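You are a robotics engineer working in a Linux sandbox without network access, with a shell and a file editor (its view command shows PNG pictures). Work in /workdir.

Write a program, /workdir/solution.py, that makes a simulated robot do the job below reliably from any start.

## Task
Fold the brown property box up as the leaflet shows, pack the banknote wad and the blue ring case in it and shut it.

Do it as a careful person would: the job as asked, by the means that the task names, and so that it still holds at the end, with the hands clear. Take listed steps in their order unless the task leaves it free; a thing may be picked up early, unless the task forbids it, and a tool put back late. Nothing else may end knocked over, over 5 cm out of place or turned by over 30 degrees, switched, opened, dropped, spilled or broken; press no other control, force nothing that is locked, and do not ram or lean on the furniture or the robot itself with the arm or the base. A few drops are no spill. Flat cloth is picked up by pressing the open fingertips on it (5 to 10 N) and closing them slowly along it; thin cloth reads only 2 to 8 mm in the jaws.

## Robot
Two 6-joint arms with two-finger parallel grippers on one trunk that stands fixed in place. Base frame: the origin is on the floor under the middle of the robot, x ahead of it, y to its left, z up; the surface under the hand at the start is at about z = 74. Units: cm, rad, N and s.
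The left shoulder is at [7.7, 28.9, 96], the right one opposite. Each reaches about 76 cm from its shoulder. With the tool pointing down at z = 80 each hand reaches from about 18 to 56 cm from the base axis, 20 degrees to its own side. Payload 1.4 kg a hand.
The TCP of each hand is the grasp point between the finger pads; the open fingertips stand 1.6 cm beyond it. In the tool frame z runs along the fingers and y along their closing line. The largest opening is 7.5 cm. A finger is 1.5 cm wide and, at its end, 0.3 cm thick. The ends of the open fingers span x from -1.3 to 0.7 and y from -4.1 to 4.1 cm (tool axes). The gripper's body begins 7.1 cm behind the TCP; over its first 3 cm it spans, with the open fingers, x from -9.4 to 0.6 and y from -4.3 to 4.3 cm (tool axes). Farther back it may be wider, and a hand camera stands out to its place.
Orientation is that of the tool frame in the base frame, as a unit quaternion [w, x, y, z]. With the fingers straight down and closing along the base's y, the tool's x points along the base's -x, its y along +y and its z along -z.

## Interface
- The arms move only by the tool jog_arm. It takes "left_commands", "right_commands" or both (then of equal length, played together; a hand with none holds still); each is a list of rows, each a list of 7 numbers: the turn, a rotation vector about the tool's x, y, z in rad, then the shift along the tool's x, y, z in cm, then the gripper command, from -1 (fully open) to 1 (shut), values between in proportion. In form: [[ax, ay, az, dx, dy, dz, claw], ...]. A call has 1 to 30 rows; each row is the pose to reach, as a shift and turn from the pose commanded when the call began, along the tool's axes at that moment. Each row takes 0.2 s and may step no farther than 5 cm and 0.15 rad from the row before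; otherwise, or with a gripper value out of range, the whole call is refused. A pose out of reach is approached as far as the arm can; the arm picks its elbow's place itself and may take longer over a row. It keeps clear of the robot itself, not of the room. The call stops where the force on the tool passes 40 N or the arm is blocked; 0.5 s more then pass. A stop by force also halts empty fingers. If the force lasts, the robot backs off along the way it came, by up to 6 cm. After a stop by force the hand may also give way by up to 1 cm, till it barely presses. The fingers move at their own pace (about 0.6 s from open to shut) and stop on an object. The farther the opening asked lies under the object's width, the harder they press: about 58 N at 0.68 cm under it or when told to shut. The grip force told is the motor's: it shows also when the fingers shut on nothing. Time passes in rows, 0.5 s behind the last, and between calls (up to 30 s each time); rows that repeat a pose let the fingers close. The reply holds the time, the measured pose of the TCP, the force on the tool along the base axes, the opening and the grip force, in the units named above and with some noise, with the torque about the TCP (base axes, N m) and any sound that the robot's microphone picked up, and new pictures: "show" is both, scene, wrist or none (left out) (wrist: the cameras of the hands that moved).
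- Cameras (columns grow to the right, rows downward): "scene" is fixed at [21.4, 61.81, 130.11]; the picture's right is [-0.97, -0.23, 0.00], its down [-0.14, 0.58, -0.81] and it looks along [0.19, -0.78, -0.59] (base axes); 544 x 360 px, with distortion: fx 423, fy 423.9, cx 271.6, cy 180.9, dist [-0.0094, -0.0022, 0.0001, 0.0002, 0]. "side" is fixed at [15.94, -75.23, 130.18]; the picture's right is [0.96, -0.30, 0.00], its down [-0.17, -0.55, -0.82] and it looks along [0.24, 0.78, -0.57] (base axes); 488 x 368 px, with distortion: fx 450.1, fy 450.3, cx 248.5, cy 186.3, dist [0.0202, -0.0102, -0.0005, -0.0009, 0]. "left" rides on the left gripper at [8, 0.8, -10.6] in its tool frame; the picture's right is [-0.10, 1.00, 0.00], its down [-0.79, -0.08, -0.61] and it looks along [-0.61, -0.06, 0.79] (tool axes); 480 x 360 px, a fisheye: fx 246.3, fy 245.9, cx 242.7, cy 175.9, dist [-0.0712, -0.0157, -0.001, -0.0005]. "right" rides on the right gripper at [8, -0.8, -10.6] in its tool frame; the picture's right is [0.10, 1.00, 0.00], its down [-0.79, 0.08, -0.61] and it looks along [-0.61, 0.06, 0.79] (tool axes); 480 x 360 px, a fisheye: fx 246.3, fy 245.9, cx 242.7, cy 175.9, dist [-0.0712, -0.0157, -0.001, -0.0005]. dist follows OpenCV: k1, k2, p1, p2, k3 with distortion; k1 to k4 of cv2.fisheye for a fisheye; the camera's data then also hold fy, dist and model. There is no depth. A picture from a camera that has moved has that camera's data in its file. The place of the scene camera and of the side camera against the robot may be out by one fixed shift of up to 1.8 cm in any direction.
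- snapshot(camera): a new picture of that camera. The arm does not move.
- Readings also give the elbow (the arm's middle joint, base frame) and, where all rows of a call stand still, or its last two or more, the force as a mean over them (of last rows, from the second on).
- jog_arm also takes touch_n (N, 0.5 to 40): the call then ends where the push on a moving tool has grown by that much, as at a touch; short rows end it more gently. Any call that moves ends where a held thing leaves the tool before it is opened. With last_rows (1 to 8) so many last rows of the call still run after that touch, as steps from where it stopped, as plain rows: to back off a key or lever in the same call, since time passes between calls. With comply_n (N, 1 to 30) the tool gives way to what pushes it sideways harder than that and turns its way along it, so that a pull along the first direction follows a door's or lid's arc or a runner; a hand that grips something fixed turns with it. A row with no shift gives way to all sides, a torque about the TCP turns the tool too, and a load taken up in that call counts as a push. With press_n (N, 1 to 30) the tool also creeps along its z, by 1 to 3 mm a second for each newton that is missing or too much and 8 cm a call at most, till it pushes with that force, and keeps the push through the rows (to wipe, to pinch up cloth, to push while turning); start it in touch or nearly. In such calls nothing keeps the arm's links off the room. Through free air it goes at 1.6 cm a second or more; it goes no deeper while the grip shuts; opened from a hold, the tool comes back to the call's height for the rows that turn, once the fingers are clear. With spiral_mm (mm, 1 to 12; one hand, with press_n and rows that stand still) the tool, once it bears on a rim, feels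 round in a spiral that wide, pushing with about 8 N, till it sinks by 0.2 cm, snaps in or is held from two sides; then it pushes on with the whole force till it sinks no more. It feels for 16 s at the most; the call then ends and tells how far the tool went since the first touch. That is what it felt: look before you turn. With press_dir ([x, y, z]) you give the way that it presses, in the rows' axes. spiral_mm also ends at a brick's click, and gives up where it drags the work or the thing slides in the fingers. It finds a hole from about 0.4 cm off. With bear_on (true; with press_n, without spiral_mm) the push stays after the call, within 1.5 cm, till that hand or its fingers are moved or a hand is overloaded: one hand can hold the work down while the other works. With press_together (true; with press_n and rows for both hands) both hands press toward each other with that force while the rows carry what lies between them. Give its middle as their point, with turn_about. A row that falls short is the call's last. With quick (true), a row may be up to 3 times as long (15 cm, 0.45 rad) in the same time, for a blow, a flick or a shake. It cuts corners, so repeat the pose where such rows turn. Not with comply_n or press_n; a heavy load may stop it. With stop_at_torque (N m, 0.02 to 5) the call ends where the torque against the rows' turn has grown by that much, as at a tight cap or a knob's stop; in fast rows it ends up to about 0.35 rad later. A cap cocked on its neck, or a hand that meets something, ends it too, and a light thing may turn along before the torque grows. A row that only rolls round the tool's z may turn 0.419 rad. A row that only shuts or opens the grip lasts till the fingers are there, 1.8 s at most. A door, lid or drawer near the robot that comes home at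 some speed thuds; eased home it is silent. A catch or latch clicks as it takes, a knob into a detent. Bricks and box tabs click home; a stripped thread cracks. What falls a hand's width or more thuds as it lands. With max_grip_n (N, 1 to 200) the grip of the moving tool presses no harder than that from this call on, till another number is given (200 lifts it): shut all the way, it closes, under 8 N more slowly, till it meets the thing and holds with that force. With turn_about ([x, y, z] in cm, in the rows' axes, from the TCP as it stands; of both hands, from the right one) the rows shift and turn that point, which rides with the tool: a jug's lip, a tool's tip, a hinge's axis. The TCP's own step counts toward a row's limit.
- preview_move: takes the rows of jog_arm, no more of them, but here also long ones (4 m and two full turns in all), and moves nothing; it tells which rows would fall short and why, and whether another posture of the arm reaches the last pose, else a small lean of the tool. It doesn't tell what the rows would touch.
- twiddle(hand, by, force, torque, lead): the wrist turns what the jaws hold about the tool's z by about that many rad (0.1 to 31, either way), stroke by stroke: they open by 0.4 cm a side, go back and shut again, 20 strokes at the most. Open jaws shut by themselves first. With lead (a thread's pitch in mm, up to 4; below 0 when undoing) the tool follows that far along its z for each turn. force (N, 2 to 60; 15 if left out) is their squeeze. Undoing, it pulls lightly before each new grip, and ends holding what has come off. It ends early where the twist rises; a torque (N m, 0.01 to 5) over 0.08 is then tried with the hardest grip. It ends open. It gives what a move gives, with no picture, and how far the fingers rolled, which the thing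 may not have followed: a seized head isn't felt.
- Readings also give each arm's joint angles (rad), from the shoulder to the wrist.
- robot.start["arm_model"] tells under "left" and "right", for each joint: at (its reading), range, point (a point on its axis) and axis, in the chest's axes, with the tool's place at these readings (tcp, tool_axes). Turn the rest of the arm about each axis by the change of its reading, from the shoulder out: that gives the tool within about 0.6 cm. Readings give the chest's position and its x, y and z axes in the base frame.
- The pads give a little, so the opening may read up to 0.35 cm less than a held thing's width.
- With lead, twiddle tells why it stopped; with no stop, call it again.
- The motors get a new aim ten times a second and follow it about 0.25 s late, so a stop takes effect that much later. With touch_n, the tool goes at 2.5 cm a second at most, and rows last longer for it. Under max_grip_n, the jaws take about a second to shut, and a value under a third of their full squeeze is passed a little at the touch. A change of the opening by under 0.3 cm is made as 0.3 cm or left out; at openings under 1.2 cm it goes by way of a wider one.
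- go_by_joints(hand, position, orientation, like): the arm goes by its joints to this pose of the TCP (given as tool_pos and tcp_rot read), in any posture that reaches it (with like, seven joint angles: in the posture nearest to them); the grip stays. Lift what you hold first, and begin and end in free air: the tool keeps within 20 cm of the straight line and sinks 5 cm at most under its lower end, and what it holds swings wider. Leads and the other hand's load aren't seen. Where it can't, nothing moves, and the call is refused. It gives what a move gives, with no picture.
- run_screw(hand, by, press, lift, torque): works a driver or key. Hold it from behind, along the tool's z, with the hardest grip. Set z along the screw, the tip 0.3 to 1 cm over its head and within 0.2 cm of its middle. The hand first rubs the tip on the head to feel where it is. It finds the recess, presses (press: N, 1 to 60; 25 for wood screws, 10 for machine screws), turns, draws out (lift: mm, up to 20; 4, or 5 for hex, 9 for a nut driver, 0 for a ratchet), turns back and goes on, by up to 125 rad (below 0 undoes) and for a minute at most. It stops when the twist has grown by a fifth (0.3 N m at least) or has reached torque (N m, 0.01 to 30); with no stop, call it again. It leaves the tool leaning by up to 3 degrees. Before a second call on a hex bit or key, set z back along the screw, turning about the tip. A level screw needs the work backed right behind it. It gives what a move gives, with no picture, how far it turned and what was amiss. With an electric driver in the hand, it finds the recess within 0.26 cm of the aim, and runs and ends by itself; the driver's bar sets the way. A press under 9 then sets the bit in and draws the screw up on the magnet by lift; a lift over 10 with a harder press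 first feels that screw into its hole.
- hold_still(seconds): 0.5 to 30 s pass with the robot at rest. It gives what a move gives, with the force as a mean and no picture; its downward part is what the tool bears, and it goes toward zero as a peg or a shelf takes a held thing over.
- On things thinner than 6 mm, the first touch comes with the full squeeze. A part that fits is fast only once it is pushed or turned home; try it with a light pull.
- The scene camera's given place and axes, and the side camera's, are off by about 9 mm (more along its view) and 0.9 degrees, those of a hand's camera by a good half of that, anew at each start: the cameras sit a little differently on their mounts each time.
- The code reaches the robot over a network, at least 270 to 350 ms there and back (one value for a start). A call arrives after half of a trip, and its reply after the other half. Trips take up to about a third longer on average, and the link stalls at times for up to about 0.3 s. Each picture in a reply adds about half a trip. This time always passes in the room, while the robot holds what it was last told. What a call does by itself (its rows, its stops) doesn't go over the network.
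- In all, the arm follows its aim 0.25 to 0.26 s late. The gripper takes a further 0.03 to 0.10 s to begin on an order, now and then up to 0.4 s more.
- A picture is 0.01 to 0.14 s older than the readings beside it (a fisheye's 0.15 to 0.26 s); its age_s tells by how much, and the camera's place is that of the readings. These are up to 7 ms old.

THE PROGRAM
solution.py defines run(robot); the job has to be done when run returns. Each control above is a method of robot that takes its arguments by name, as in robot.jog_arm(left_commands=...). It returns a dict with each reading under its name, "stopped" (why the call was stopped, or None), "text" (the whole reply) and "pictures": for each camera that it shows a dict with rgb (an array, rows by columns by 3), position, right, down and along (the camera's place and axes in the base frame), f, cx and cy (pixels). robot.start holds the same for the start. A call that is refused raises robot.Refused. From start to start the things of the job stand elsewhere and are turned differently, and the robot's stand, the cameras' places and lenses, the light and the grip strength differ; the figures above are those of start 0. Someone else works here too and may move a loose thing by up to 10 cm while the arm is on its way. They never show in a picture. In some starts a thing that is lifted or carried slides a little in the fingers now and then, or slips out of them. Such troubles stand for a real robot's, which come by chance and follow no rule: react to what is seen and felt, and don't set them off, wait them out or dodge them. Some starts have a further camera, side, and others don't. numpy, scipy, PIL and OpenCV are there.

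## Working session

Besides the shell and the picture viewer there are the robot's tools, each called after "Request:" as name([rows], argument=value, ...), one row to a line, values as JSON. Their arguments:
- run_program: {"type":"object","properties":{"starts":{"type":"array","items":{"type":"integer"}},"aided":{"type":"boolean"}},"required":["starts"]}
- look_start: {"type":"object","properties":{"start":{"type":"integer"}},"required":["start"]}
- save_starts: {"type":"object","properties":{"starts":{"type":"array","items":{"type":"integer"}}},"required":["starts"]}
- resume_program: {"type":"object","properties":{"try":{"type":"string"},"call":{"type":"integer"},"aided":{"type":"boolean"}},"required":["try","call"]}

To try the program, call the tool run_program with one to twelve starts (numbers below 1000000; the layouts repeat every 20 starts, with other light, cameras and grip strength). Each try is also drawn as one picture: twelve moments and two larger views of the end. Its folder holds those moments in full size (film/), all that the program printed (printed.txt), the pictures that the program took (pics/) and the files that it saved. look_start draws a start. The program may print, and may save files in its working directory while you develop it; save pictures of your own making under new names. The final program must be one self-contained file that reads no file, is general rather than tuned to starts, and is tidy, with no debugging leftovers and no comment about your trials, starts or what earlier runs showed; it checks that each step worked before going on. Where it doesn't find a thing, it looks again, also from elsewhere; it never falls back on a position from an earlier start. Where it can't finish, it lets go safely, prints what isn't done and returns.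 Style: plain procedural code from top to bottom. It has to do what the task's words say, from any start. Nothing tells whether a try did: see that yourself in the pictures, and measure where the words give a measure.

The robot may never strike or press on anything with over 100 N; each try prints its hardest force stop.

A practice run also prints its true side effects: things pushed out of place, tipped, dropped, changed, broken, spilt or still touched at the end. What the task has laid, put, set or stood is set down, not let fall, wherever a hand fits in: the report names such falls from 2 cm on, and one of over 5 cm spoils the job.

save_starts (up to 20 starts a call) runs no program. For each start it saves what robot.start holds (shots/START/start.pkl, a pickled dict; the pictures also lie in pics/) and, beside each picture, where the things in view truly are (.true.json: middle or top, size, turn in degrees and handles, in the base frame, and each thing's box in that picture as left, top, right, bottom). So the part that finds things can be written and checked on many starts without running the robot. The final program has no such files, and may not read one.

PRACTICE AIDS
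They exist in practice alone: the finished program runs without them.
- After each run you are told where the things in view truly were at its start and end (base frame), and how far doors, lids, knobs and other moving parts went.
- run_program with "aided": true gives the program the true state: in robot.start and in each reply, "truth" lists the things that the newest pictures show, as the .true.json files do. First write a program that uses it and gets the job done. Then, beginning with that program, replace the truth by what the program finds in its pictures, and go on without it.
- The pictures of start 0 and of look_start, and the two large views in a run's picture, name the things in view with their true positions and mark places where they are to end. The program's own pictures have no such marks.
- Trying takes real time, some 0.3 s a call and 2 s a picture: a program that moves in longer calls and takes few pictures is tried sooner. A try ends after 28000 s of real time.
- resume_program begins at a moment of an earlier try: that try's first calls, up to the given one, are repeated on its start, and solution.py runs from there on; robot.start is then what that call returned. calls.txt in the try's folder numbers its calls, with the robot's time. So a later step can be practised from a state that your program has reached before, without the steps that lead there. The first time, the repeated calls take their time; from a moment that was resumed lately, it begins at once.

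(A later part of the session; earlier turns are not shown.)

```bash
cd /workdir && sed -n 360,445p src/d_steps.py && cat src/e_main.py
```

```text
    start = catch_edge(h, R, gap, edge, inward)
    for angles in ((0.3, 1, 4, 7), (9.5,), (12,), (15,), (18,), (22,), (27,), (32,), (37,)):
        way = []
        for a in angles:
            Q, R = turn(SIDE[h] * EX, a), grip(h, 'near', np.interp(a, [0, 1, 7], leans), 20)
            push, lift = np.interp(a, [4, 12], [6, force]), np.interp(a, [0, 1, 7, 17], [-1.5, 0, 1.1, 3.2])
            way.append(at(start + 4.2 * (inward - Q @ inward), R, gap, Q @ (push * inward + lift * EZ)))
        go({h: way}, step=0.15); rep(f'f pry {a} {tip(h) - wanted(h)[0]}')
        if (tip(h) - wanted(h)[0]) @ inward > 0.9:
            break
    rep(f'pry {start - edge} {a}')
    go(braced(h, [at(tip(h), R, gap), at(edge - 2 * inward + 3 * EZ, R, gap)]))


def pry_wing(h):
    """Bends a wing of the lid up off the table: with the pad of one finger, or else with the shut fingertips."""
    o = OTHER[h]
    if not lies_at(S['flat'], 2):
        drag_blank(S['flat'])
    travel(h, home(h))
    pin(o, 14.5, 4, grip(o, 'out', 40, 10), 6, 18)
    see_box([h])
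    if not lies_at(S['flat'], 2):
        raise Failed('the flat box has moved')
    for force, (gap, leans) in product((10, 12, 8), ((7, (3, 3, 3)), (0, (-3, 8, 12)))):
        lift_edge(h, gap, leans, force)
        see_box([h], {h + ' wing': (25, 30)})
        if S['fold'][h + ' wing'] > 10:
            break
    expect(h + ' wing', 10, 120)


def lid_point(h, a, r, v):
    return spot(h, DEEP, v, 0) + turn(-EY, a) @ [r, 0, 0]


def lift_lid(h):
    """Takes the raised wing in the jaws and lifts the lid by it, so that the back crease breaks."""
    def point(lid, gap, reach=2.8, wing=27):
        T = panel_poses({**S['fold'], 'back': lid, 'lid': 0, h + ' wing': wing})[h + ' wing']
        return at(apply(T, spot(h, 15.6, WING + reach, CARD / 2)),
                  turn(-EY, lid) @ grip(h, 'near', 89 - wing, np.interp(wing, [27, 60], [5, 25])), gap)
    o = OTHER[h]
    if S['fold'][h + ' wing'] < 10:
        pry_wing(h)
    pin(o, -1, 4, grip(o, 'out', 40, 5), 4, 16)
    bent, R = min(S['fold'][h + ' wing'], 80), grip(h, 'near', 62, 5)
    if bent < 35:
        travel(h, at(spot(h, 15.6, 14, 2.5), R, 3))
        go({h: [at(spot(h, 15.6, v, 1.6), R, 3) for v in (12.5, 9.9)]})
    else:
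        travel(h, point(0, 4, 7, bent))
        go({h: [point(0, 4, wing=bent), point(0, 0.5, wing=bent), point(0, 0.5, wing=bent / 2 + 13)]})
    pinch(h, [point(0, 0)])
    go({h: [point(a, 0) for a in (15, 30, 45, 62)]}); rep('up', h)
    go({h: [point(45, 0), point(28, 0), point(28, 3), point(28, 3), point(28, 3, 7)]})
    see_box([h], {'back': (24, 12), h + ' wing': (25, 12)})
    expect('back', 14, 60)


def raise_back(h):
    """Pushes the back wall over almost flat, from where it springs back upright."""
    def point(a, r):
        R = grip(h, 'near', np.interp(a, [15, 40, 90, 145], [70, 78, 75, 62]), np.interp(a, [35, 90], [20, 0]))
        return at(lid_point(h, a, r, 6.5), R)
    o = OTHER[h]
    pin(o, 0, 16.5, grip(o, 'out', 41), 7, 18)
    travel(h, at(spot(h, 17, 14, 1.8), grip(h, 'near', 70, 20)))
    sweep = [(9, 12), (25, 11), (45, 9.5), (65, 8), (90, 7), (120, 5.5), (145, 4.5), (170, 4.2)]
    go({h: [point(a, r) for a, r in sweep]}, step=0.8)
    p, R, _ = wanted(h)
    go({h: [at(p, R, 0, -3 * EZ)]}); rep('press', h)
    go({h: [at(lid_point(h, a, r, 6.5), R) for a, r in ((160, 4.2), (120, 4.2), (90, 4.2), (60, 4.2), (30, 5.5))]}, step=0.6)
    go({h: [at(spot(h, 10, 16, 4), R)]}, step=2)
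    see_box([h], {'back': (80, 20), h + ' wing': (26, 10)})
    expect('back', 65, 100)


def flatten_wing(h):
    """Bends a wing back into the plane of the lid, out of the way of the hands."""
    def point(back, a, r, gap):
        wing = panel_poses({**S['fold'], 'back': back, h + ' wing': a})[h + ' wing']
        return at(apply(wing, spot(h, 15, WING + r, 0)), turn(SIDE[h] * EZ, a) @ grip(h, 'out', 30), gap)
    if S['fold']['front'] > 20:
        hold_front(OTHER[h], 88)
    elif not S['hold'][OTHER[h]]:
# ---------------------------------------------------------------- the job

def begin(robot):
    start = robot.start
    S.clear()
    S.update(robot=robot, now=start, clicked=set(), cmd={}, want={}, adrift=set(), views=[], places=[], tips={}, bright={},
             items={}, packed={}, studied=False, hold=dict.fromkeys(HANDS),
             arm={h: load_arm(start, h) for h in HANDS}, way={h: np.zeros(6) for h in HANDS},
             torque={h: np.zeros(6) for h in HANDS},
             error={h: np.zeros(12) for h in HANDS}, slip={name: np.zeros(6) for name in start['pictures']},
             fold={name: 0.0 for name in PANELS})
    S['mount'] = {h: inv(read_pose(h)) @ given_pose(start['pictures'][h]) for h in HANDS}
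    for h in HANDS:
        resync(h, gap_of(h))


def steps_left():
    """What is still to do, in order: words for it, the creases it may move, its function and that one's arguments."""
    fold, walled = S['fold'], all(map(rolled, HANDS))
    front = ('front', 'left front ear', 'right front ear')
    steps = [('work' not in S, 'find the things', (), lay_out)]
    steps += [(name not in {**S['items'], **S['packed']}, f'find the {name}', (), find_dropped, name) for name in ITEMS]
    steps += [(not walled and not parked(name), f'set the {name} aside', (), park, name) for name in S['items']]
    steps += [(not S['studied'], 'lay the flat box out', (), settle_blank),
              (fold['back'] < 14, 'lift the lid', ('back', 'left wing'), lift_lid, 'left'),
              (fold['back'] < 55, 'fold the back wall up', ('back', 'lid', 'left wing'), raise_back, 'left')]
    steps += [(fold[h + ' wing'] > 14 and len(S['packed']) < len(ITEMS), 'straighten the lid', ('back', h + ' wing'),
               flatten_wing, h) for h in HANDS]
    steps += [(fold['front'] < 20 or fold['floor'] > 10, 'fold the front wall up', ('floor', 'front', 'back'),
               raise_front, 'left')]
    steps += [(fold[f'{h} {wall} ear'] < 68 and fold[h + ' outer'] < 20, f'fold the {wall} ears in',
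               front + ('back', 'lid', f'{h} {wall} ear'), fold_ear, h, wall) for wall in ('back', 'front') for h in HANDS]
    steps += [(not rolled(h) or h not in S['clicked'], f'roll the {h} wall in',
               front + ('back', h + ' wing') + side_creases(h), roll_side, h) for h in HANDS[::-1]]
    steps += [(name not in S['packed'], f'pack the {name}', ('lid', 'left wing', 'right wing'), pack, name) for name in ITEMS]
    steps += [(not is_shut(), 'shut the lid', ('lid', 'tuck', 'left wing', 'right wing'), close_box, 'left')]
    return [step[1:] for step in steps if step[0]]


def clear_hands(keep=()):
    """Lets go, but for sound holds of the kinds to keep, and takes the free hands out of the way. Gives those hands."""
    free = [h for h in HANDS if S['hold'][h] not in keep or not CARD / 3 < gap_of(h) < 3 * CARD]
    for h in free:
        if not S['hold'][h] and cdist([S['want'][h][0]], obstacles()).min() < 5:
            let_go(h)
    for h in free:
        release(h)
    for h in free:
        travel(h, home(h))
    return free


def recover(creases, keep):
    """After a step that failed, clears the hands and sees how the box stands."""
    if 'work' in S:
        free = clear_hands(keep)
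        if S['studied']:
            see_box(free, {name: (S['fold'][name], UNKNOWN) for name in creases}, 2.0)


def work():
    """Takes step after step, until all are done or have failed too often."""
    failures, unsure = [], None
    while steps_left():
        words, creases, step, *arguments = steps_left()[0]
        if checkpoint(step, arguments, unsure): break  # dev
        try:
            if unsure is None:
                step(*arguments)
            else:
                recover(unsure, ('front', 'lid') if failures.count(words) % 2 else ())
            unsure = None
        except (Failed, S['robot'].Refused) as trouble:
            print(f'Trying to {words}: {trouble}.'); note(where())
            failures.append(words)
            unsure = creases
            if failures.count(words) > 4 or len(failures) > 12:
                return


def run(robot):
    begin(robot)
    try:
        work()
    finally:
        left = dict.fromkeys(step[0] for step in steps_left())
        print('Not done: ' + ', '.join(left) + '.' if left else 'The box is folded, packed and shut.')
        for _ in range(3 if 'work' in S else 0):
            try:
                clear_hands()
                break
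            except (Failed, robot.Refused) as trouble:
                print(f'Trying to clear the hands: {trouble}.')
```

```bash
cd /workdir && cat src/a_arm.py src/b_move.py
```

```text
"""Folds a roll-end mailer box, packs the banknote wad and the ring case in it and shuts it.

Lengths are in cm. The box frame has its origin under the middle of the box's floor, with u (x) toward
the lid, v (y) to the left and z up.
"""
import re
from itertools import product

import cv2
import numpy as np
from scipy.ndimage import distance_transform_edt, map_coordinates
from scipy.optimize import least_squares
from scipy.spatial.distance import cdist
from scipy.spatial.transform import Rotation

EX, EY, EZ = np.eye(3)
HANDS = ('left', 'right')
SIDE = {'left': 1.0, 'right': -1.0}
OTHER = {'left': 'right', 'right': 'left'}
TABLE = 74.0

# All that is known of the robot and the box; filled in by begin().
S = {}


class Failed(Exception):
    """A step could not be done."""


# ---------------------------------------------------------------- geometry

def unit(v):
    v = np.asarray(v, float)
    return v / (np.linalg.norm(v, axis=-1, keepdims=True) + 1e-12)


def rot(v):
    return cv2.Rodrigues(np.asarray(v, float))[0]


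def rotvec(R):
    return Rotation.from_matrix(R).as_rotvec()


def turn(axis, deg):
    return rot(np.asarray(axis, float) * np.radians(deg))


def frame(R=np.eye(3), p=(0, 0, 0)):
    T = np.eye(4)
    T[:3, :3] = R
    T[:3, 3] = p
    return T


def inv(T):
    return frame(T[:3, :3].T, -T[:3, :3].T @ T[:3, 3])


def apply(T, P):
    return np.asarray(P, float) @ T[:3, :3].T + T[:3, 3]


def hinge(point, axis, rad):
    R = rot(np.asarray(axis, float) * rad)
    return frame(R, np.asarray(point, float) - R @ np.asarray(point, float))


def nudge(x):
    """A small motion given as three angles in degrees and a shift."""
    return frame(rot(np.radians(x[:3])), x[3:6])


def on_table(x, y, deg):
    return frame(turn(EZ, deg), [x, y, TABLE])


def place_of(T):
    return np.array([T[0, 3], T[1, 3], np.degrees(np.arctan2(T[1, 0], T[0, 0]))])


def corners(xs, ys, zs):
    return np.array([(x, y, z) for x in xs for y in ys for z in zs], float)


# ---------------------------------------------------------------- arms

LIVE = [0, 1, 3, 4, 5, 6]  # the joints that can move
TIP = 1.6  # from the TCP to the fingertips
OPEN = 7.5
# Sections of a finger: tool z, tool x of its flared edge, thickness.
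FINGER = [(1.6, -0.5, 0.3), (0.3, -1.3, 0.52), (-1.5, -2.5, 0.95), (-4.5, -5.5, 2.15), (-6.3, -9.4, 2.35)]


# Balls round the left hand (tool frame and radius), by which the robot keeps it off itself.
BALLS = np.array([[8.76, 0.86, -11.8, 1.33], [4.51, 0.3, -13.75, 0.8], [-0.8, 3, -7.6, 1.1], [-0.8, -3, -7.6, 1.1],
                  [-8.7, 3.3, -7.8, 0.8], [-8.7, -3.3, -7.8, 0.8], [-4.06, 0, -13.1, 2.55], [-1.8, 0, -4.4, 1.9],
                  [-0.2, 0, -0.9, 0.9], [-4.46, 0, -17.3, 3.5]])
SHELF = np.array([[-20, -60, 79.8], [16.7, 60, 86.1]])  # the plate that carries the arms


def load_arm(start, h):
    m = start['arm_model'][h]
    chest = np.array(start['chest position'])
    axes = Rotation.from_matrix(np.array(m['tool_axes']).T).as_matrix()
    return dict(at=np.array(m['at'])[LIVE], range=np.array(m['range'])[LIVE], axis=unit(m['axis'])[LIVE],
                point=np.array(m['point'])[LIVE] + chest, tool=frame(axes, np.array(m['tcp']) + chest))


def chain(h, q):
    """The TCP's pose, its Jacobian and a point on each joint's axis."""
    arm = S['arm'][h]
    T = np.eye(4)
    points, axes = np.empty((6, 3)), np.empty((6, 3))
    for i in range(6):
        points[i], axes[i] = apply(T, arm['point'][i]), T[:3, :3] @ arm['axis'][i]
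        T = T @ hinge(arm['point'][i], arm['axis'][i], q[i] - arm['at'][i])
    T = T @ arm['tool']
    return T, np.vstack([np.cross(axes, T[:3, 3] - points).T, axes.T]), points


def fk(h, q):
    return chain(h, q)[0]


def ik(h, T, q=None):
    """Joint angles for a TCP pose, and whether they reach it."""
    arm = S['arm'][h]
    if q is None:
        wrist = apply(T, [-4.4, 0, -16.6]) - arm['point'][0]
        bearing = np.arctan2(wrist[1], wrist[0])
        local = rot(-bearing * EZ) @ T[:3, :3]
        n = np.cross(local[:, 2], EY)
        roll = np.arctan2(local[:, 1] @ n, -local[:, 0] @ n)
        q = [-SIDE[h] * bearing, 0.8, 1.4, 0.7, 1.57, -SIDE[h] * roll]
    q = np.array(q, float)
    for _ in range(40):
        F, J, _ = chain(h, q)
        error = np.r_[T[:3, 3] - F[:3, 3], 20 * rotvec(T[:3, :3] @ F[:3, :3].T)]
        if np.linalg.norm(error) < 2e-3:
            return q, True
        J[3:] *= 20
        step = np.linalg.solve(J.T @ J + 0.05 * np.eye(6), J.T @ error)
        q += step * min(1.0, 0.4 / np.abs(step).max())
        q[2] = max(q[2], 0.02)
    return q, False


def hand_pieces(h, gap):
    """The hand as convex pieces in the tool frame: fingers, body, motor, camera."""
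    pieces = []
    for s in (1, -1):
        cuts = [corners((x, 0.6), (s * gap / 2, s * (gap / 2 + t)), (z,)) for z, x, t in FINGER]
        pieces += [np.vstack(pair) for pair in zip(cuts, cuts[1:])]
    return pieces + [corners((-9.4, 0.6), (-4.5, 4.5), (-10.1, -6.3)), corners((-7.6, -1.2), (-3.2, 3.2), (-20, -10.1)),
                     corners((7, 10.5), SIDE[h] * 0.8 + np.array([-1.6, 1.6]), (-13.5, -10))]


def balls(h, q):
    """Centres and radii of balls round the hand (the first nine), the wrist and the forearm."""
    T, J, P = chain(h, q)
    axis = J[3:, 4] * np.sign(J[3:, 4] @ (P[4] - P[3]))
    centres = np.vstack([apply(T, BALLS[:, :3] * [1, SIDE[h], 1]), P[4] + 3 * axis, P[4] - axis, P[3],
                         0.75 * P[3] + 0.25 * P[2], (P[3] + P[2]) / 2])
    return centres, np.r_[BALLS[:, 3], 3.7, 3.6, 5, 3.5, 3.5]


def off_block(P, low, high):
    """Distances of points from a block."""
    return np.linalg.norm(np.maximum(0, np.maximum(low - P, P - high)), axis=-1)


def off_hand(h, gap, P):
    """Distances of points (tool frame) from the hand."""
    zs, flares, thicknesses = np.array(FINGER[::-1]).T
    x, y, z = P[:, 0], np.abs(P[:, 1]) - gap / 2, np.clip(P[:, 2], zs[0], zs[-1])
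    across = np.maximum(0.7 * (np.interp(z, zs, flares) - x), x - 0.6)
    through = np.maximum(-y, y - np.interp(z, zs, thicknesses))
    fingers = np.linalg.norm(np.maximum(0, [across, through, np.abs(P[:, 2] - z)]), axis=0)
    return np.min([fingers] + [off_block(P, piece.min(0), piece.max(0)) for piece in hand_pieces(h, gap)[-3:]], axis=0)


def hand_points(h, gap):
    """Points along the edges of the hand's pieces, in the tool frame."""
    return np.vstack([np.linspace(piece[i], piece[i + step], 2 + int(np.linalg.norm(piece[i + step] - piece[i]) / 2))
                      for piece in hand_pieces(h, gap) for step in (1, 2, 4) for i in range(8) if not i & step])


# ---------------------------------------------------------------- motion

# Per joint: how far the motor and the link behind it give (rad per N m), and the lag from friction, sag and play (rad).
GIVE = 1 / np.array([80.0, 75.0, 80.0, 10.0, 11.0, 10.0])
FLEX = 1 / np.array([800.0, 800.0, 800.0, 110.0, 110.0, 110.0])
DRAG = np.array([4.0, 12.0, 8.0, 6.0, 8.0, 6.5]) / 1000
SAG = np.array([-0.5, 1.0, -4.5, 1.3, -1.3, -0.5]) / 1000
PLAY = np.array([2.5, 0, 0, 0, 0, 0]) / 1000
DETOURS = [(0, 0, 0), (0, 0, 5), (0, 7, 3), (-4, 3, 8), (0, 15, 6), (0, 8, 15)]


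def read_pose(h):
    w, x, y, z = S['now'][h + '_tcp_rot']
    return frame(Rotation.from_quat([x, y, z, w]).as_matrix(), S['now'][h + '_tool_pos'])


def joints(h):
    """The joint angles as read, less the play and the flexing that the motors do not see."""
    return np.array(S['now'][h + '_joint angles'])[LIVE] - PLAY * S['way'][h] - FLEX * S['torque'][h]


def stand(h, error):
    """An arm's error is 6 joint offsets in degrees and a nudge of its foot; this is the nudge."""
    foot = S['arm'][h]['point'][0]
    return frame(p=foot) @ nudge(error[6:]) @ frame(p=-foot)


def true_pose(h, q, error=None):
    error = (error or S['error'])[h]
    return stand(h, error) @ fk(h, q + np.radians(error[:6]))


def tool(h):
    return true_pose(h, joints(h))


def tip(h):
    """Where the point between the fingertips is, in the box frame."""
    return apply(inv(S['box']) @ tool(h), [0, 0, TIP])


def gap_of(h):
    return S['now'][h + '_finger_gap']


def aim(z, x):
    """The orientation with the fingers along z and the camera toward x."""
    z = unit(z)
    x = unit(np.asarray(x, float) - z * (z @ np.asarray(x, float)))
    return np.column_stack([x, np.cross(z, x), z])


def at(p, R, gap=0.0, push=(0, 0, 0), base=None):
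    """A waypoint: fingertip point, orientation, opening and push (N), given in the box frame or in base."""
    B = S['box'] if base is None else base
    return apply(B, p), B[:3, :3] @ R, float(gap), B[:3, :3] @ np.asarray(push, float)


def tcp(point):
    p, R = point[:2]
    return frame(R, p - TIP * R[:, 2])


def waypoint(T, gap):
    return apply(T, [0, 0, TIP]), T[:3, :3], gap, np.zeros(3)


def posture(h, point, q=None):
    """The joint readings at a waypoint, and the least distance to a joint's end (negative: out of reach)."""
    q, reached = ik(h, inv(stand(h, S['error'][h])) @ tcp(point), q)
    q = q - np.radians(S['error'][h][:6])
    low, high = S['arm'][h]['range'].T
    return q, np.minimum(q - low, high - q).min() if reached else -1.0


def reaches(h, point, room=0.04):
    return posture(h, point)[1] > room


def mix(a, b, s):
    return (a[0] + s * (b[0] - a[0]), a[1] @ rot(s * rotvec(a[1].T @ b[1])),
            a[2] + s * (b[2] - a[2]), a[3] + s * (b[3] - a[3]))


def resync(h, gap):
    S['cmd'][h] = read_pose(h)
    S['want'][h] = waypoint(tool(h), gap)


def commands(h, path):
    """The poses to command so that the soft, rubbing joints follow the path and push as it asks."""
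    q, _ = posture(h, S['want'][h], joints(h))
    limits = S['arm'][h]['range']
    way = S['way'][h]
    plan = []
    for point in path:
        before, (q, room) = q, posture(h, point, q)
        if room < -0.1:
            raise Failed(f'the {h} hand cannot reach {np.round(point[0])}')
        way = np.clip(way + (q - before) / 0.002, -1, 1)
        torque = chain(h, q)[1].T @ np.r_[point[3], np.cross(TIP * point[1][:, 2], point[3])] / 100
        order = q + way * (DRAG + PLAY) + SAG + torque * (GIVE + FLEX)
        plan.append((fk(h, np.clip(order, limits[:, 0] + 0.01, limits[:, 1] - 0.01)), point[2], way, torque))
    return plan


def split_rows(plans):
    """Puts rows in between wherever one would be longer than the robot allows."""
    rows = {h: [] for h in plans}
    here = dict(S['cmd'])
    for row in zip(*plans.values()):
        moves = [inv(here[h]) @ order[0] for h, order in zip(plans, row)]
        parts = 1 + int(max(max(np.linalg.norm(D[:3, 3]) / 4.8, np.linalg.norm(rotvec(D[:3, :3])) / 0.14) for D in moves))
        for h, order, D in zip(plans, row, moves):
            rows[h] += [(here[h] @ frame(rot(s * rotvec(D[:3, :3])), s * D[:3, 3]),) + order[1:]
                        for s in np.arange(1, parts + 1) / parts]
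            here[h] = order[0]
    return rows


def play(paths, **options):
    """Moves the hands along paths of equal length."""
    plans = {h: commands(h, path) for h, path in paths.items()}
    moving, stops = set(paths), 0
    while any(plans.values()):
        plans = split_rows(plans)
        for h, plan in plans.items():
            moves = [(inv(S['cmd'][h]) @ T, gap) for T, gap, _, _ in plan[:30]]
            options[h + '_commands'] = [np.r_[rotvec(D[:3, :3]), D[:3, 3], np.clip(1 - 2 * gap / OPEN, -1, 1)].tolist()
                                        for D, gap in moves]
        S['now'] = S['robot'].jog_arm(**options)
        options.pop('max_grip_n', None)
        if 'click' in S['now']['text']:
            S['clicked'] |= moving
        for h, plan in plans.items():
            S['cmd'][h], _, S['way'][h], S['torque'][h] = plan[:30][-1]
            S['want'][h] = paths[h][-1]
        if not S['now']['stopped'] and 'out of reach' not in S['now']['text']:
            plans = {h: plan[30:] for h, plan in plans.items()}
            continue
        S['adrift'] = set(HANDS)
        stops += 1
        stop = re.search(r'row (\d+) \((\w+) hand', S['now']['text'])
        slipped = 'left the tool' in S['now']['text']
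        dropped = [h for h in moving if slipped and S['hold'][h] in ITEMS]
        if dropped or stops > 3 or not stop or (stop[2] in moving and not slipped):
            S['hold'].update(dict.fromkeys(dropped))
            for h in HANDS:
                resync(h, S['want'][h][2])
            raise Failed('it slipped from the fingers' if slipped else 'a move was cut short')
        # Card that springs out of the fingers or jolts the holding hand stops both hands; they take up their work again.
        done = int(stop[1]) - 1
        count = len(next(iter(plans.values()))) - done
        S['cmd'] = {h: read_pose(h) for h in HANDS}
        paths = {h: [S['want'][h]] for h in HANDS}
        plans = {h: plans[h][done:] if h in plans else commands(h, paths[h]) * count for h in HANDS}


def go(ways, step=1.0, rest=1, **options):
    """Walks each hand through its waypoints, in straight lines and in step with the other."""
    paths = {h: [] for h in ways}
    here = {h: S['want'][h] for h in ways}
    for points in zip(*ways.values()):
        goal = dict(zip(ways, points))
        rows = 1
        for h in ways:
            a, b = here[h], goal[h]
            rows = max(rows, np.linalg.norm(b[0] - a[0]) / step, abs(b[2] - a[2]) / (2 * step),
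                       np.linalg.norm(rotvec(a[1].T @ b[1])) / min(0.1, 0.15 * step) + np.linalg.norm(b[3] - a[3]) / 4)
        rows = int(np.ceil(rows))
        for h in ways:
            paths[h] += [mix(here[h], goal[h], (i + 1) / rows) for i in range(rows)]
        here = goal
    return play({h: paths[h] + [here[h]] * rest for h in ways}, **options)


def swing(ways, rest=1, **options):
    """Takes each hand through free air to its waypoints, turning the joints evenly."""
    paths = {}
    for h, points in ways.items():
        paths[h] = []
        q, _ = posture(h, S['want'][h], joints(h))
        for point in points:
            goal, room = posture(h, point)
            if room < -0.1:
                raise Failed(f'the {h} hand cannot reach {np.round(point[0])}')
            poses = [fk(h, q + s * (goal - q)) for s in np.linspace(0, 1, 7)]
            rate = max(max(np.linalg.norm(b[:3, 3] - a[:3, 3]) / 3.2, np.linalg.norm(rotvec(a[:3, :3].T @ b[:3, :3])) / 0.1)
                       for a, b in zip(poses, poses[1:]))
            for s in np.linspace(0, 1, int(6 * rate) + 2)[1:]:
                paths[h].append(waypoint(true_pose(h, q + s * (goal - q)), point[2]))
            q = goal
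    count = max(map(len, paths.values())) + rest
    return play({h: path + path[-1:] * (count - len(path)) for h, path in paths.items()}, **options)


def home(h):
    return at([29, SIDE[h] * 31, TABLE + 15], aim(-EZ, [-0.7, SIDE[h], 0]), OPEN, base=np.eye(4))


def felt(h):
    """The force (N, box frame) with which the fingertips push, from how far the joints lag their orders."""
    read = np.array(S['now'][h + '_joint angles'])[LIVE]
    lag = ik(h, S['cmd'][h], read)[0] - ik(h, read_pose(h), read)[0] - SAG - S['way'][h] * DRAG
    T, J, _ = chain(h, read)
    arms = (J[:3] + np.cross(J[3:].T, TIP * T[:3, 2]).T).T / 100
    return S['box'][:3, :3].T @ np.linalg.lstsq(arms * (GIVE / DRAG)[:, None], lag / DRAG, rcond=None)[0]


def clearances(h, q, gap, things, other):
    """How far the hand and arm keep from the other arm, the robot's plate, the table and each cloud of points."""
    centres, radii = balls(h, q)
    T, pieces = true_pose(h, q), np.array(hand_pieces(h, gap))
    wrist = apply(stand(h, S['error'][h]), centres[9:])
    return np.array([(cdist(centres, other[0]) - radii[:, None] - other[1]).min(),
                     (off_block(centres, *SHELF) - radii).min(),
                     min(apply(T, pieces)[..., 2].min(), (wrist[:, 2] - radii[9:]).min()) - TABLE]
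                    + [min(off_hand(h, gap, apply(inv(T), cloud)).min(), (cdist(cloud, wrist) - radii[9:]).min())
                       for cloud in things])


def in_the_way(h):
    """Clouds of points on a hand, the box and its surroundings, and balls round that hand's arm."""
    return [apply(tool(h), hand_points(h, gap_of(h))), obstacles(), surroundings()], balls(h, joints(h))


def roomy(h, point):
    """Whether a hand reaches a waypoint and is clear there of the robot and the things round the box."""
    q, room = posture(h, point)
    return room > 0.04 and clearances(h, q, point[2], *in_the_way(OTHER[h]))[[0, 1, 3, 5]].min() > 1.5


def travel(h, goal, rest=0):
    """Takes a hand through free air to a waypoint, round the other arm and the things on the table."""
    here, (things, other) = S['want'][h], in_the_way(OTHER[h])
    ends = [clearances(h, posture(h, point)[0], point[2], things, other) for point in (here, goal)]
    need = np.minimum(np.minimum(*ends), 2.0) - 0.3
    routes = []
    for first, second in sorted(product(DETOURS, repeat=2), key=lambda pair: np.linalg.norm(pair, axis=1).sum()):
        route = [(p + np.multiply(shift, [1, SIDE[h], 1]), R, gap, np.zeros(3))
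                 for (p, R, gap, _), shift in ((here, first), (goal, second)) if any(shift)] + [goal]
        if all(reaches(h, point, 0) for point in route[:-1]):
            stops = [np.r_[posture(h, point)[0], point[2]] for point in [here] + route]
            spare = min((clearances(h, q, b[6], things, other) - need).min()
                        for a, b in zip(stops, stops[1:])
                        for q in np.linspace(a[:6], b[:6], 3 + int(np.abs(b - a)[:6].max() / 0.1)))
            routes.append((spare, route))
            if spare >= 0:
                break
    spare, route = max(routes, key=lambda option: option[0])
    if spare < 0: note('tight route', h, spare, need)
    if spare < -1.5:
        raise Failed(f'the {h} hand has no clear way')
    swing({h: route}, rest=rest)
    if h in S['adrift']:
        x, y, z, w = Rotation.from_matrix(S['cmd'][h][:3, :3]).as_quat().tolist()
        S['now'] = S['robot'].go_by_joints(hand=h, position=S['cmd'][h][:3, 3].tolist(), orientation=[w, x, y, z],
                                           like=list(S['now'][h + '_joint angles']))
        S['adrift'].remove(h)
```

```bash
cd /workdir && cat src/c_track.py src/z_dbg.py
```

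```text
# ---------------------------------------------------------------- fitting things to the edges in pictures

BINS = 8  # directions of edges that are told apart
VIEWS = [(0.45, -0.6, -0.65), (0.25, -0.4, -0.9), (0.3, -0.85, -0.45)]  # ways in which the left hand looks at the box
UNKNOWN = 40  # the doubt, in degrees, about a crease that may stand anywhere
RANGES = dict(floor=(0, 100), front=(0, 100), back=(0, 105), lid=(-15, 95), tuck=(-10, 120),
              outer=(0, 92), top=(-5, 95), inner=(-5, 120), ear=(-20, 125), wing=(-30, 175))


def make_shape(outlines, build):
    """A thing of flat faces. Its edge points are weights of its corners, which build(angles) gives."""
    flat = np.vstack(outlines)
    eye = np.eye(len(flat))
    faces = np.split(np.arange(len(flat)), np.cumsum([len(outline) for outline in outlines])[:-1])
    rows = [(eye[a] + (i + 0.5) / count * (eye[b] - eye[a]), eye[b] - eye[a], k)
            for k, face in enumerate(faces) for a, b in zip(face, np.roll(face, -1))
            for count in [int(np.linalg.norm(flat[b] - flat[a]) / 0.5)] for i in range(count)]
    points, ways, owners = map(np.array, zip(*rows))
    return dict(build=build, faces=faces, points=points, ways=ways, owners=owners, seams=np.zeros(len(rows), bool))


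def pruned(shape, keep):
    return dict(shape, **{key: shape[key][keep] for key in ('points', 'ways', 'owners', 'seams')})


def box_corners(angles):
    poses = panel_poses(dict(zip(PANELS, angles)))
    return np.vstack([apply(poses[name], panel[3]) for name, panel in PANELS.items()])


def box_shape():
    """Each crease is kept once, as a seam of the panel that turns about it."""
    panels = list(PANELS.values())
    shape = make_shape([panel[3] for panel in panels], box_corners)
    flat = box_corners(np.zeros(len(panels)))
    keep = np.ones(len(shape['owners']), bool)
    for i, (point, way) in enumerate(zip(shape['points'] @ flat, unit(shape['ways'] @ flat))):
        beside = (point + 0.1 * np.cross(EZ, way))[:2]
        for k, panel in enumerate(panels):
            if cv2.pointPolygonTest(panel[3][:, :2].astype(np.float32), tuple(beside), False) > 0:
                shape['seams'][i], keep[i] = True, k < shape['owners'][i]
    hulls = [face[cv2.convexHull(flat[face, :2].astype(np.float32), returnPoints=False)[:, 0]] for face in shape['faces']]
    return pruned(dict(shape, faces=hulls), keep)


def block_shape(length, width, height):
    """A block on the table, less its corners, which may be rounded."""
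    block = corners((-length / 2, length / 2), (-width / 2, width / 2), (0, height))
    outlines = [block[face] for face in ([1, 3, 7, 5], [0, 1, 3, 2], [4, 5, 7, 6], [0, 1, 5, 4], [2, 3, 7, 6])]
    shape = make_shape(outlines, lambda angles: np.vstack(outlines))
    return pruned(shape, cdist((shape['points'] @ np.vstack(outlines))[:, :2], block[:, :2]).min(1) > 0.5)


BOX = box_shape()


def trace_edges(view, mask=1):
    """Adds to a view, for each direction, the nearest edge to every pixel and a reward for lying close to it."""
    shades = np.log(view['rgb'] + 25)
    slopes = np.array([cv2.Sobel(shades, cv2.CV_32F, *order) for order in ((1, 0), (0, 1))]) * 1000 / 8
    dx, dy = np.take_along_axis(slopes, np.hypot(*slopes).argmax(-1)[None, ..., None], -1)[..., 0]
    free = unhidden(view) * mask
    edges = cv2.Canny(dx.astype(np.int16), dy.astype(np.int16), 22, 40, L2gradient=True) * free > 0
    direction = np.arctan2(dx, -dy)
    reach = 4.0 if view['name'] in HANDS else 2.0
    rewards, nearest = [], []
    for k in range(BINS):
        askew = np.abs(np.sin(direction - k * np.pi / BINS)) > 0.33
        distance, index = distance_transform_edt(~edges | askew, return_indices=True)
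        close = np.exp(-0.5 * (distance / reach) ** 2).astype(np.float32)
        rewards.append((close - 0.8 * cv2.blur(close, (41, 41)) - 0.15) * free)
        nearest.append(index[::-1].transpose(1, 2, 0))
    return dict(view, free=free, rewards=np.array(rewards), nearest=np.array(nearest), pose=camera_pose(view))


def cells(view, pixels):
    """Rows and columns of pixels, and whether they lie on the picture."""
    rounded = pixels.round().astype(int)
    kept = np.clip(rounded, 0, np.array(view['free'].shape[::-1]) - 1)
    return kept[..., 1], kept[..., 0], (kept == rounded).all(-1)


def placed(shape, state):
    """A thing's corners. Its state is x, y and turn on the table, then its angles."""
    return apply(on_table(*state[:3]), shape['build'](state[3:]))


def sight(view, T, shape, state):
    """The edge points that a camera at T sees: their numbers, pixels, normals and direction bins."""
    rays = placed(shape, state) - T[:3, 3]
    points = shape['points'] @ rays
    seen = ~shape['seams'] | (np.abs(state.take(3 + shape['owners'], mode='clip')) > 40)
    for face in shape['faces']:
        sides = np.cross(rays[face], rays[np.roll(face, -1)])
        normal = unit(sides.sum(0))
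        facing = np.sign(rays[face[0]] @ normal)
        seen &= (facing * points @ sides.T < 0).any(1) | (facing * (points - rays[face[0]]) @ normal < 0.12)
    pixels = project(view, T, points + T[:3, 3])
    rows, columns, inside = cells(view, pixels)
    seen = np.flatnonzero(seen & inside & (view['free'][rows, columns] > 0) & (unit(points) @ T[:3, 2] > 0.5))
    along = unit(project(view, T, points[seen] + T[:3, 3] + 0.001 * shape['ways'][seen] @ rays) - pixels[seen])
    bins = np.round(np.arctan2(along[:, 1], along[:, 0]) * BINS / np.pi).astype(int) % BINS
    return seen, pixels[seen], along[:, ::-1] * [1, -1], bins


def rewards(views, shape, state, shifts=np.zeros((1, 3))):
    """How well a thing lies on the edges of the views, for each shift of it."""
    total, points = np.zeros(len(shifts)), shape['points'] @ placed(shape, state)
    for view in views:
        seen, _, _, bins = sight(view, view['pose'], shape, state)
        rows, columns, inside = cells(view, project(view, view['pose'], points[seen] + shifts[:, None]))
        total += (view['rewards'][bins, rows, columns] * inside).sum(1)
    return total


def changes(doubt, step):
    count = int(min(90, 2.5 * doubt) / step)
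    return step * np.arange(-count, count + 1)


def best_place(views, shape, guess, doubt, state):
    """The state moved to that place round the guess which fits best."""
    shifts = corners(changes(doubt[0], 0.4), changes(doubt[1], 0.4), (0,))
    turns = changes(doubt[2], 2.5 if shape is BOX else 7.5)
    scores = np.array([rewards(views, shape, np.r_[guess[:3] + a * EZ, state[3:]], shifts) - (a / doubt[2]) ** 2 for a in turns])
    k, i = np.unravel_index((scores - ((shifts / doubt[0]) ** 2).sum(1)).argmax(), scores.shape)
    return np.r_[guess[:3] + turns[k] * EZ + shifts[i], state[3:]]


def best_folds(views, guess, doubt, state):
    """Turns each doubtful crease of the box to where it fits best. Gives the score and the state."""
    for i in 3 + np.flatnonzero(doubt[3:] > 4):
        angles = np.clip(guess[i] + changes(doubt[i], max(2.5, doubt[i] / 10)), *RANGES[list(PANELS)[i - 3].split()[-1]])
        trials = [np.r_[state[:i], a, state[i + 1:]] for a in np.unique(angles)]
        scores = [rewards(views, BOX, trial)[0] - (((trial - guess) / doubt) ** 2).sum() for trial in trials]
        state = trials[np.argmax(scores)]
    return max(scores), state


def search(views, shape, guess, doubt):
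    """A rough fit."""
    state = guess
    for _ in range(2):
        state = best_place(views, shape, guess, doubt, state)
        if not (doubt[3:] > 4).any():
            break
        starts = np.unique([np.where(doubt == UNKNOWN, angle, state) for angle in (state, 0, 35, 70, 90)], axis=0)
        state = max((best_folds(views, guess, doubt, start) for start in starts), key=lambda fit: fit[0])[1]
    return state


def fit_shape(views, shape, guess, doubt):
    """The state that fits the views best, how sure each part of it is, and the share of edges found."""
    count = len(guess)
    x = np.r_[search(views, shape, guess, doubt), np.zeros(6 * len(views))]
    prior = np.r_[guess, np.zeros(6 * len(views))]
    trust = np.diag(np.r_[doubt, ([0.2] * 3 + [0.08] * 3) * len(views)] ** -2.0)

    def cameras(x):
        return [view['pose'] @ nudge(slip) for view, slip in zip(views, x[count:].reshape(-1, 6))]
    for scale in (4, 3, 2, 1.5, 1.5):
        pairs = []
        for view, T in zip(views, cameras(x)):
            seen, pixels, normals, bins = sight(view, T, shape, x[:count])
            rows, columns, _ = cells(view, pixels)
            pairs.append((shape['points'][seen], view['nearest'][bins, rows, columns], normals))

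        def offsets(x):
            block = placed(shape, x[:count])
            return np.vstack([project(view, T, points @ block) - edges
                              for view, T, (points, edges, _) in zip(views, cameras(x), pairs)])
        normals, off = np.vstack([pair[2] for pair in pairs]), offsets(x)
        J = np.array([((offsets(x + 0.01 * e) - off) * normals).sum(1) / 0.01 for e in np.eye(len(x))])
        distance = np.linalg.norm(off, axis=1)
        weighted = J * 0.15 / (1 + (distance / (1.5 * scale)) ** 2) ** 2
        spread = np.linalg.inv(weighted @ J.T + trust)
        x = x - spread @ (weighted @ (off * normals).sum(1) + trust @ (x - prior))
    return x[:count], np.sqrt(np.diag(spread))[:count], (distance < 2.5).sum() / (len(distance) + 10)


def box_state():
    return np.r_[place_of(S['box']), [S['fold'][name] for name in PANELS]]


def viewpoint(h, k):
    """The k-th place from which a hand's camera has the box in view."""
    way = unit(np.multiply(VIEWS[k], [1, SIDE[h], 1]))
    p = S['box'][:3, 3] + [2, 0, 4] - 16 * way
    return at([max(p[0], 29), p[1], p[2]], aim(way, [-1, -0.4 * SIDE[h], 0]), OPEN, base=np.eye(4))


def see_box(free, folds=None, moved=0.6):
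    """Measures the box's place and folds, looking with the free hands from place after place until it is sure.
    folds gives the expected angle of each crease that was worked on, and how far that may be off."""
    guess, doubt = box_state(), np.r_[moved, moved, 4 * moved, [3.5 if abs(S['fold'][name]) > 10 else 1.2 for name in PANELS]]
    doubt[3] = 0.3
    changed = [3 + list(PANELS).index(name) for name in folds or {}]
    for i, expected in zip(changed, (folds or {}).values()):
        guess[i], doubt[i] = expected
    S['fold'], views = dict(zip(PANELS, guess[3:])), []
    for k in range(len(VIEWS)):
        for h in free:
            travel(h, viewpoint(h, k), rest=2)
        views += [trace_edges(view) for view in look(*(free if k else S['slip']))]
        if UNKNOWN in doubt and not k:
            continue
        state, spread, share = fit_shape(views, BOX, guess, doubt)
        state, share = judge(views, guess, doubt, state, spread, share)  # dev
        if share < 0.72 - 0.06 * k:
            doubt[:3] = np.maximum(doubt[:3], [4.5, 4.5, 12])
        elif UNKNOWN in doubt or (spread[changed] < 5 + 2 * k).all():
            S['box'], S['fold'] = on_table(*state[:3]), dict(zip(PANELS, state[3:]))
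            return
    raise Failed('the box was lost from view')


import sys, pickle, io, builtins, base64, zlib, traceback, time
np.set_printoptions(precision=2, suppress=True, linewidth=220)
OUT = io.StringIO()
LOG = []
SHORT = {'front wall': 'front', 'back wall': 'back', 'lid': 'lid', 'tuck flap': 'tuck'}
for _s in HANDS:
    for _n, _k in (('outer wall', 'outer'), ('wall top', 'top'), ('inner wall', 'inner'), ('front ear', 'front ear'), ('back ear', 'back ear'), ('lid wing', 'wing')):
        SHORT[_s + ' ' + _n] = _s + ' ' + _k
TRUTH = {}
OLD = {}
CALL0 = [0]
SHOWN = {}
DONE = []
STOP = False
INJECT = []


def print(*a, **k):
    builtins.print(*a, **k, file=OUT)


def note(*a):
    print(f'[{CALL0[0] + len(LOG)}]', *[round(float(x), 2) if isinstance(x, (float, np.floating)) else x for x in a])


def true_fold():
    f = {SHORT[n[19:]]: t for n, t in TRUTH.items() if 'moves' in t}
    out = {k: t['now'] for k, t in f.items()}
    for k, t in f.items():
        if k.endswith('ear') and k.split()[1] not in out and TRUTH.get('brown property box', {}).get('tilt', 9) < 2:
            a = np.array(t['axis']) * SIDE[k.split()[0]]
            out[k.split()[1]] = round(float(np.degrees(np.arctan2(abs(a[2]), np.sign(a[0]) * np.hypot(*a[:2])))), 1)
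    return out


def abbr(k):
    return ''.join(w[0] for w in k.split()).upper() if ' ' in k else k


def rep(tag='', *hands):
    b = TRUTH.get('brown property box')
    s = tag
    if b:
        where = f" box {b['centre']} y{b['yaw'] + 90:.0f} t{b['tilt']} "
        s += (where if where != SHOWN.get('box') else ' ') + ' '.join(f'{abbr(k)}={v:.3g}' for k, v in sorted(true_fold().items()) if abs(v - SHOWN.get(k, 0)) > 0.8)
        SHOWN.update({k: v for k, v in true_fold().items() if abs(v - SHOWN.get(k, 0)) > 0.8}, box=where)
    for h in hands:
        s += f" | {h[0]} tip {tip(h)} err {tip(h) - apply(inv(S['box']), S['want'][h][0])} gap {gap_of(h)}"
    if s.strip() != 'see': note(s)


class Spy:
    def __init__(self, robot):
        self.robot, self.start, self.Refused = robot, robot.start, robot.Refused

    def __getattr__(self, name):
        def call(**k):
            r = getattr(self.robot, name)(**k)
            if r.get('truth'):
                if name != 'snapshot': OLD.update(TRUTH); TRUTH.clear()
                TRUTH.update({t['name']: t for t in r['truth']})
            e = dict({a: b for a, b in r.items() if a != 'pictures'}, call=name, pics=list(r.get('pictures') or {}))
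            if e['pics']:
                e['S'] = pickle.dumps({a: ({x: y for x, y in b.items() if x not in ('pictures', 'truth')} if a == 'now' else b) for a, b in S.items() if a not in ('robot', 'bright', 'views', 'heard')})
            LOG.append(e)
            if name != 'snapshot':
                extra = [l for l in r['text'].split('\n') if not l.startswith(('t:', 'left_', 'right_', 'chest', 'stops so far', 'left joints', 'right joints'))]
                if extra: note('>>', extra)
            return r
        return call


def checkpoint(step, args, unsure):
    name = '_'.join([step.__name__] + [a[0] for a in args]) if unsure is None else 'recover'
    rep('== before ' + name)
    if name == LAST or (unsure is not None and STOP): DONE.append(1)
    st = {a: b for a, b in S.items() if a not in ('robot', 'heard')}
    st['now'] = {a: b for a, b in S['now'].items() if a != 'pictures'}
    if S['studied']: st['bright'] = {}
    SHOWN[name] = SHOWN.get(name, 0) + 1
    pickle.dump((CALL0[0] + len(LOG), st), open(f'ck_{name}{SHOWN[name] if SHOWN[name] > 1 else ""}.pkl', 'wb'))
    return bool(DONE)


def run(robot, real_run=run, real_begin=begin):
    global begin
    spy = Spy(robot)
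    TRUTH.update({t['name']: t for t in robot.start.get('truth') or []})
    t0 = time.process_time()
    if RESUME:
        CALL0[0], st = pickle.loads(zlib.decompress(base64.b64decode(RESUME)))
        st.setdefault('clicked', {h for h in HANDS if st['fold'][h + ' inner'] > 70})
        begin = lambda robot: S.update(st, robot=spy)
    try:
        real_run(spy)
    except Exception:
        print(where(), repr(sys.exc_info()[1]))
    finally:
        rep(f'END cpu {time.process_time() - t0:.0f}')
        pickle.dump(LOG, open('log.pkl', 'wb'))
        open('out.txt', 'w').write(OUT.getvalue())


def true_box():
    b = TRUTH.get('brown property box')
    if b and b['tilt'] > 10:
        return np.r_[TRUTH['brown property box back wall']['pivot'][:2] - DEEP * S['box'][:2, 0], place_of(S['box'])[2] - S['gauge'][2]]
    A, B = ([np.zeros(2)], [b['centre'][:2]]) if b else ([], [])
    for n, p in (('left outer wall', (0, WIDE)), ('right outer wall', (0, -WIDE)), ('front wall', (-DEEP, 0)), ('back wall', (DEEP, 0))):
        if 'brown property box ' + n in TRUTH:
            A.append(p); B.append(TRUTH['brown property box ' + n]['pivot'][:2])
    A, B = np.array(A) @ [1, 1j], np.array(B) @ [1, 1j]
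    a = np.degrees(np.angle(np.vdot(A - A.mean(), B - B.mean())))
    if b: a = np.clip(a, b['yaw'] + 89.5, b['yaw'] + 90.5) if len(A) > 2 else b['yaw'] + 90
    c = B.mean() - np.exp(1j * np.radians(a)) * A.mean()
    return np.array([c.real, c.imag, a])


def item_error(name, place):
    t = TRUTH.get({WAD: WAD, CASE: 'blue ring case'}[name])
    m = 180 if name == WAD else 90
    return t and np.r_[place[:2] - t['centre'][:2], (place[2] - t['yaw'] + m / 2) % m - m / 2]


def judge(views, guess, doubt, state, spread, share):
    names = list(PANELS)
    shown = ' '.join(f'{abbr(n)}={state[3 + i]:.0f}~{spread[3 + i]:.0f}' for i, n in enumerate(names) if doubt[3 + i] > 4)
    true = None
    if 'brown property box' in TRUTH:
        S.setdefault('gauge', place_of(S['box']) - true_box())
        fold = {**true_fold(), 'floor': TRUTH['brown property box']['tilt']}
        true = np.r_[true_box() + S['gauge'], [fold.get(n, np.nan) for n in names]]
        e = np.nan_to_num(state - true)
        shown += f' err {e[:3]} ' + ' '.join(f'{abbr(n)}{e[3 + i]:+.0f}' for i, n in enumerate(names) if abs(e[3 + i]) > 6)
    LOG[-1]['fit'] = dict(guess=guess, doubt=doubt.copy(), state=state, true=true, count=len(views), by=sys._getframe(2).f_code.co_name)
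    if true is not None and (np.hypot(*e[:2]) > 1 or abs(e[2]) > 4 or np.abs(e[3:][doubt[3:] > 4]).max(initial=0) > 14):
        shown += ' WRONG'
    note(f'see q{share:.2f}', shown)
    return state, share


def where():
    return ' < '.join(f'{f.name}:{f.lineno}' for f in traceback.extract_tb(sys.exc_info()[2])[:0:-1])


def true_item(name):
    t = TRUTH.get({WAD: WAD, CASE: 'blue ring case'}[name])
    return t and (place_of(inv(on_table(*true_box())) @ on_table(*t['centre'][:2], t['yaw'])), t['centre'][2], t.get('tilt'))


def inject(tag, h):
    if tag in INJECT:
        INJECT.remove(tag)
        note('INJECT', tag)
        if tag != 'over': raise Failed('injected')
        name, S['hold'][h] = S['hold'][h], None
        go({h: [at(*wanted(h)[:2], 6.5)]}, rest=3)
        go({h: [at(*wanted(h)[:2], 0)]}, rest=5)
        S['hold'][h] = name
        note('fell', true_item(name))
```

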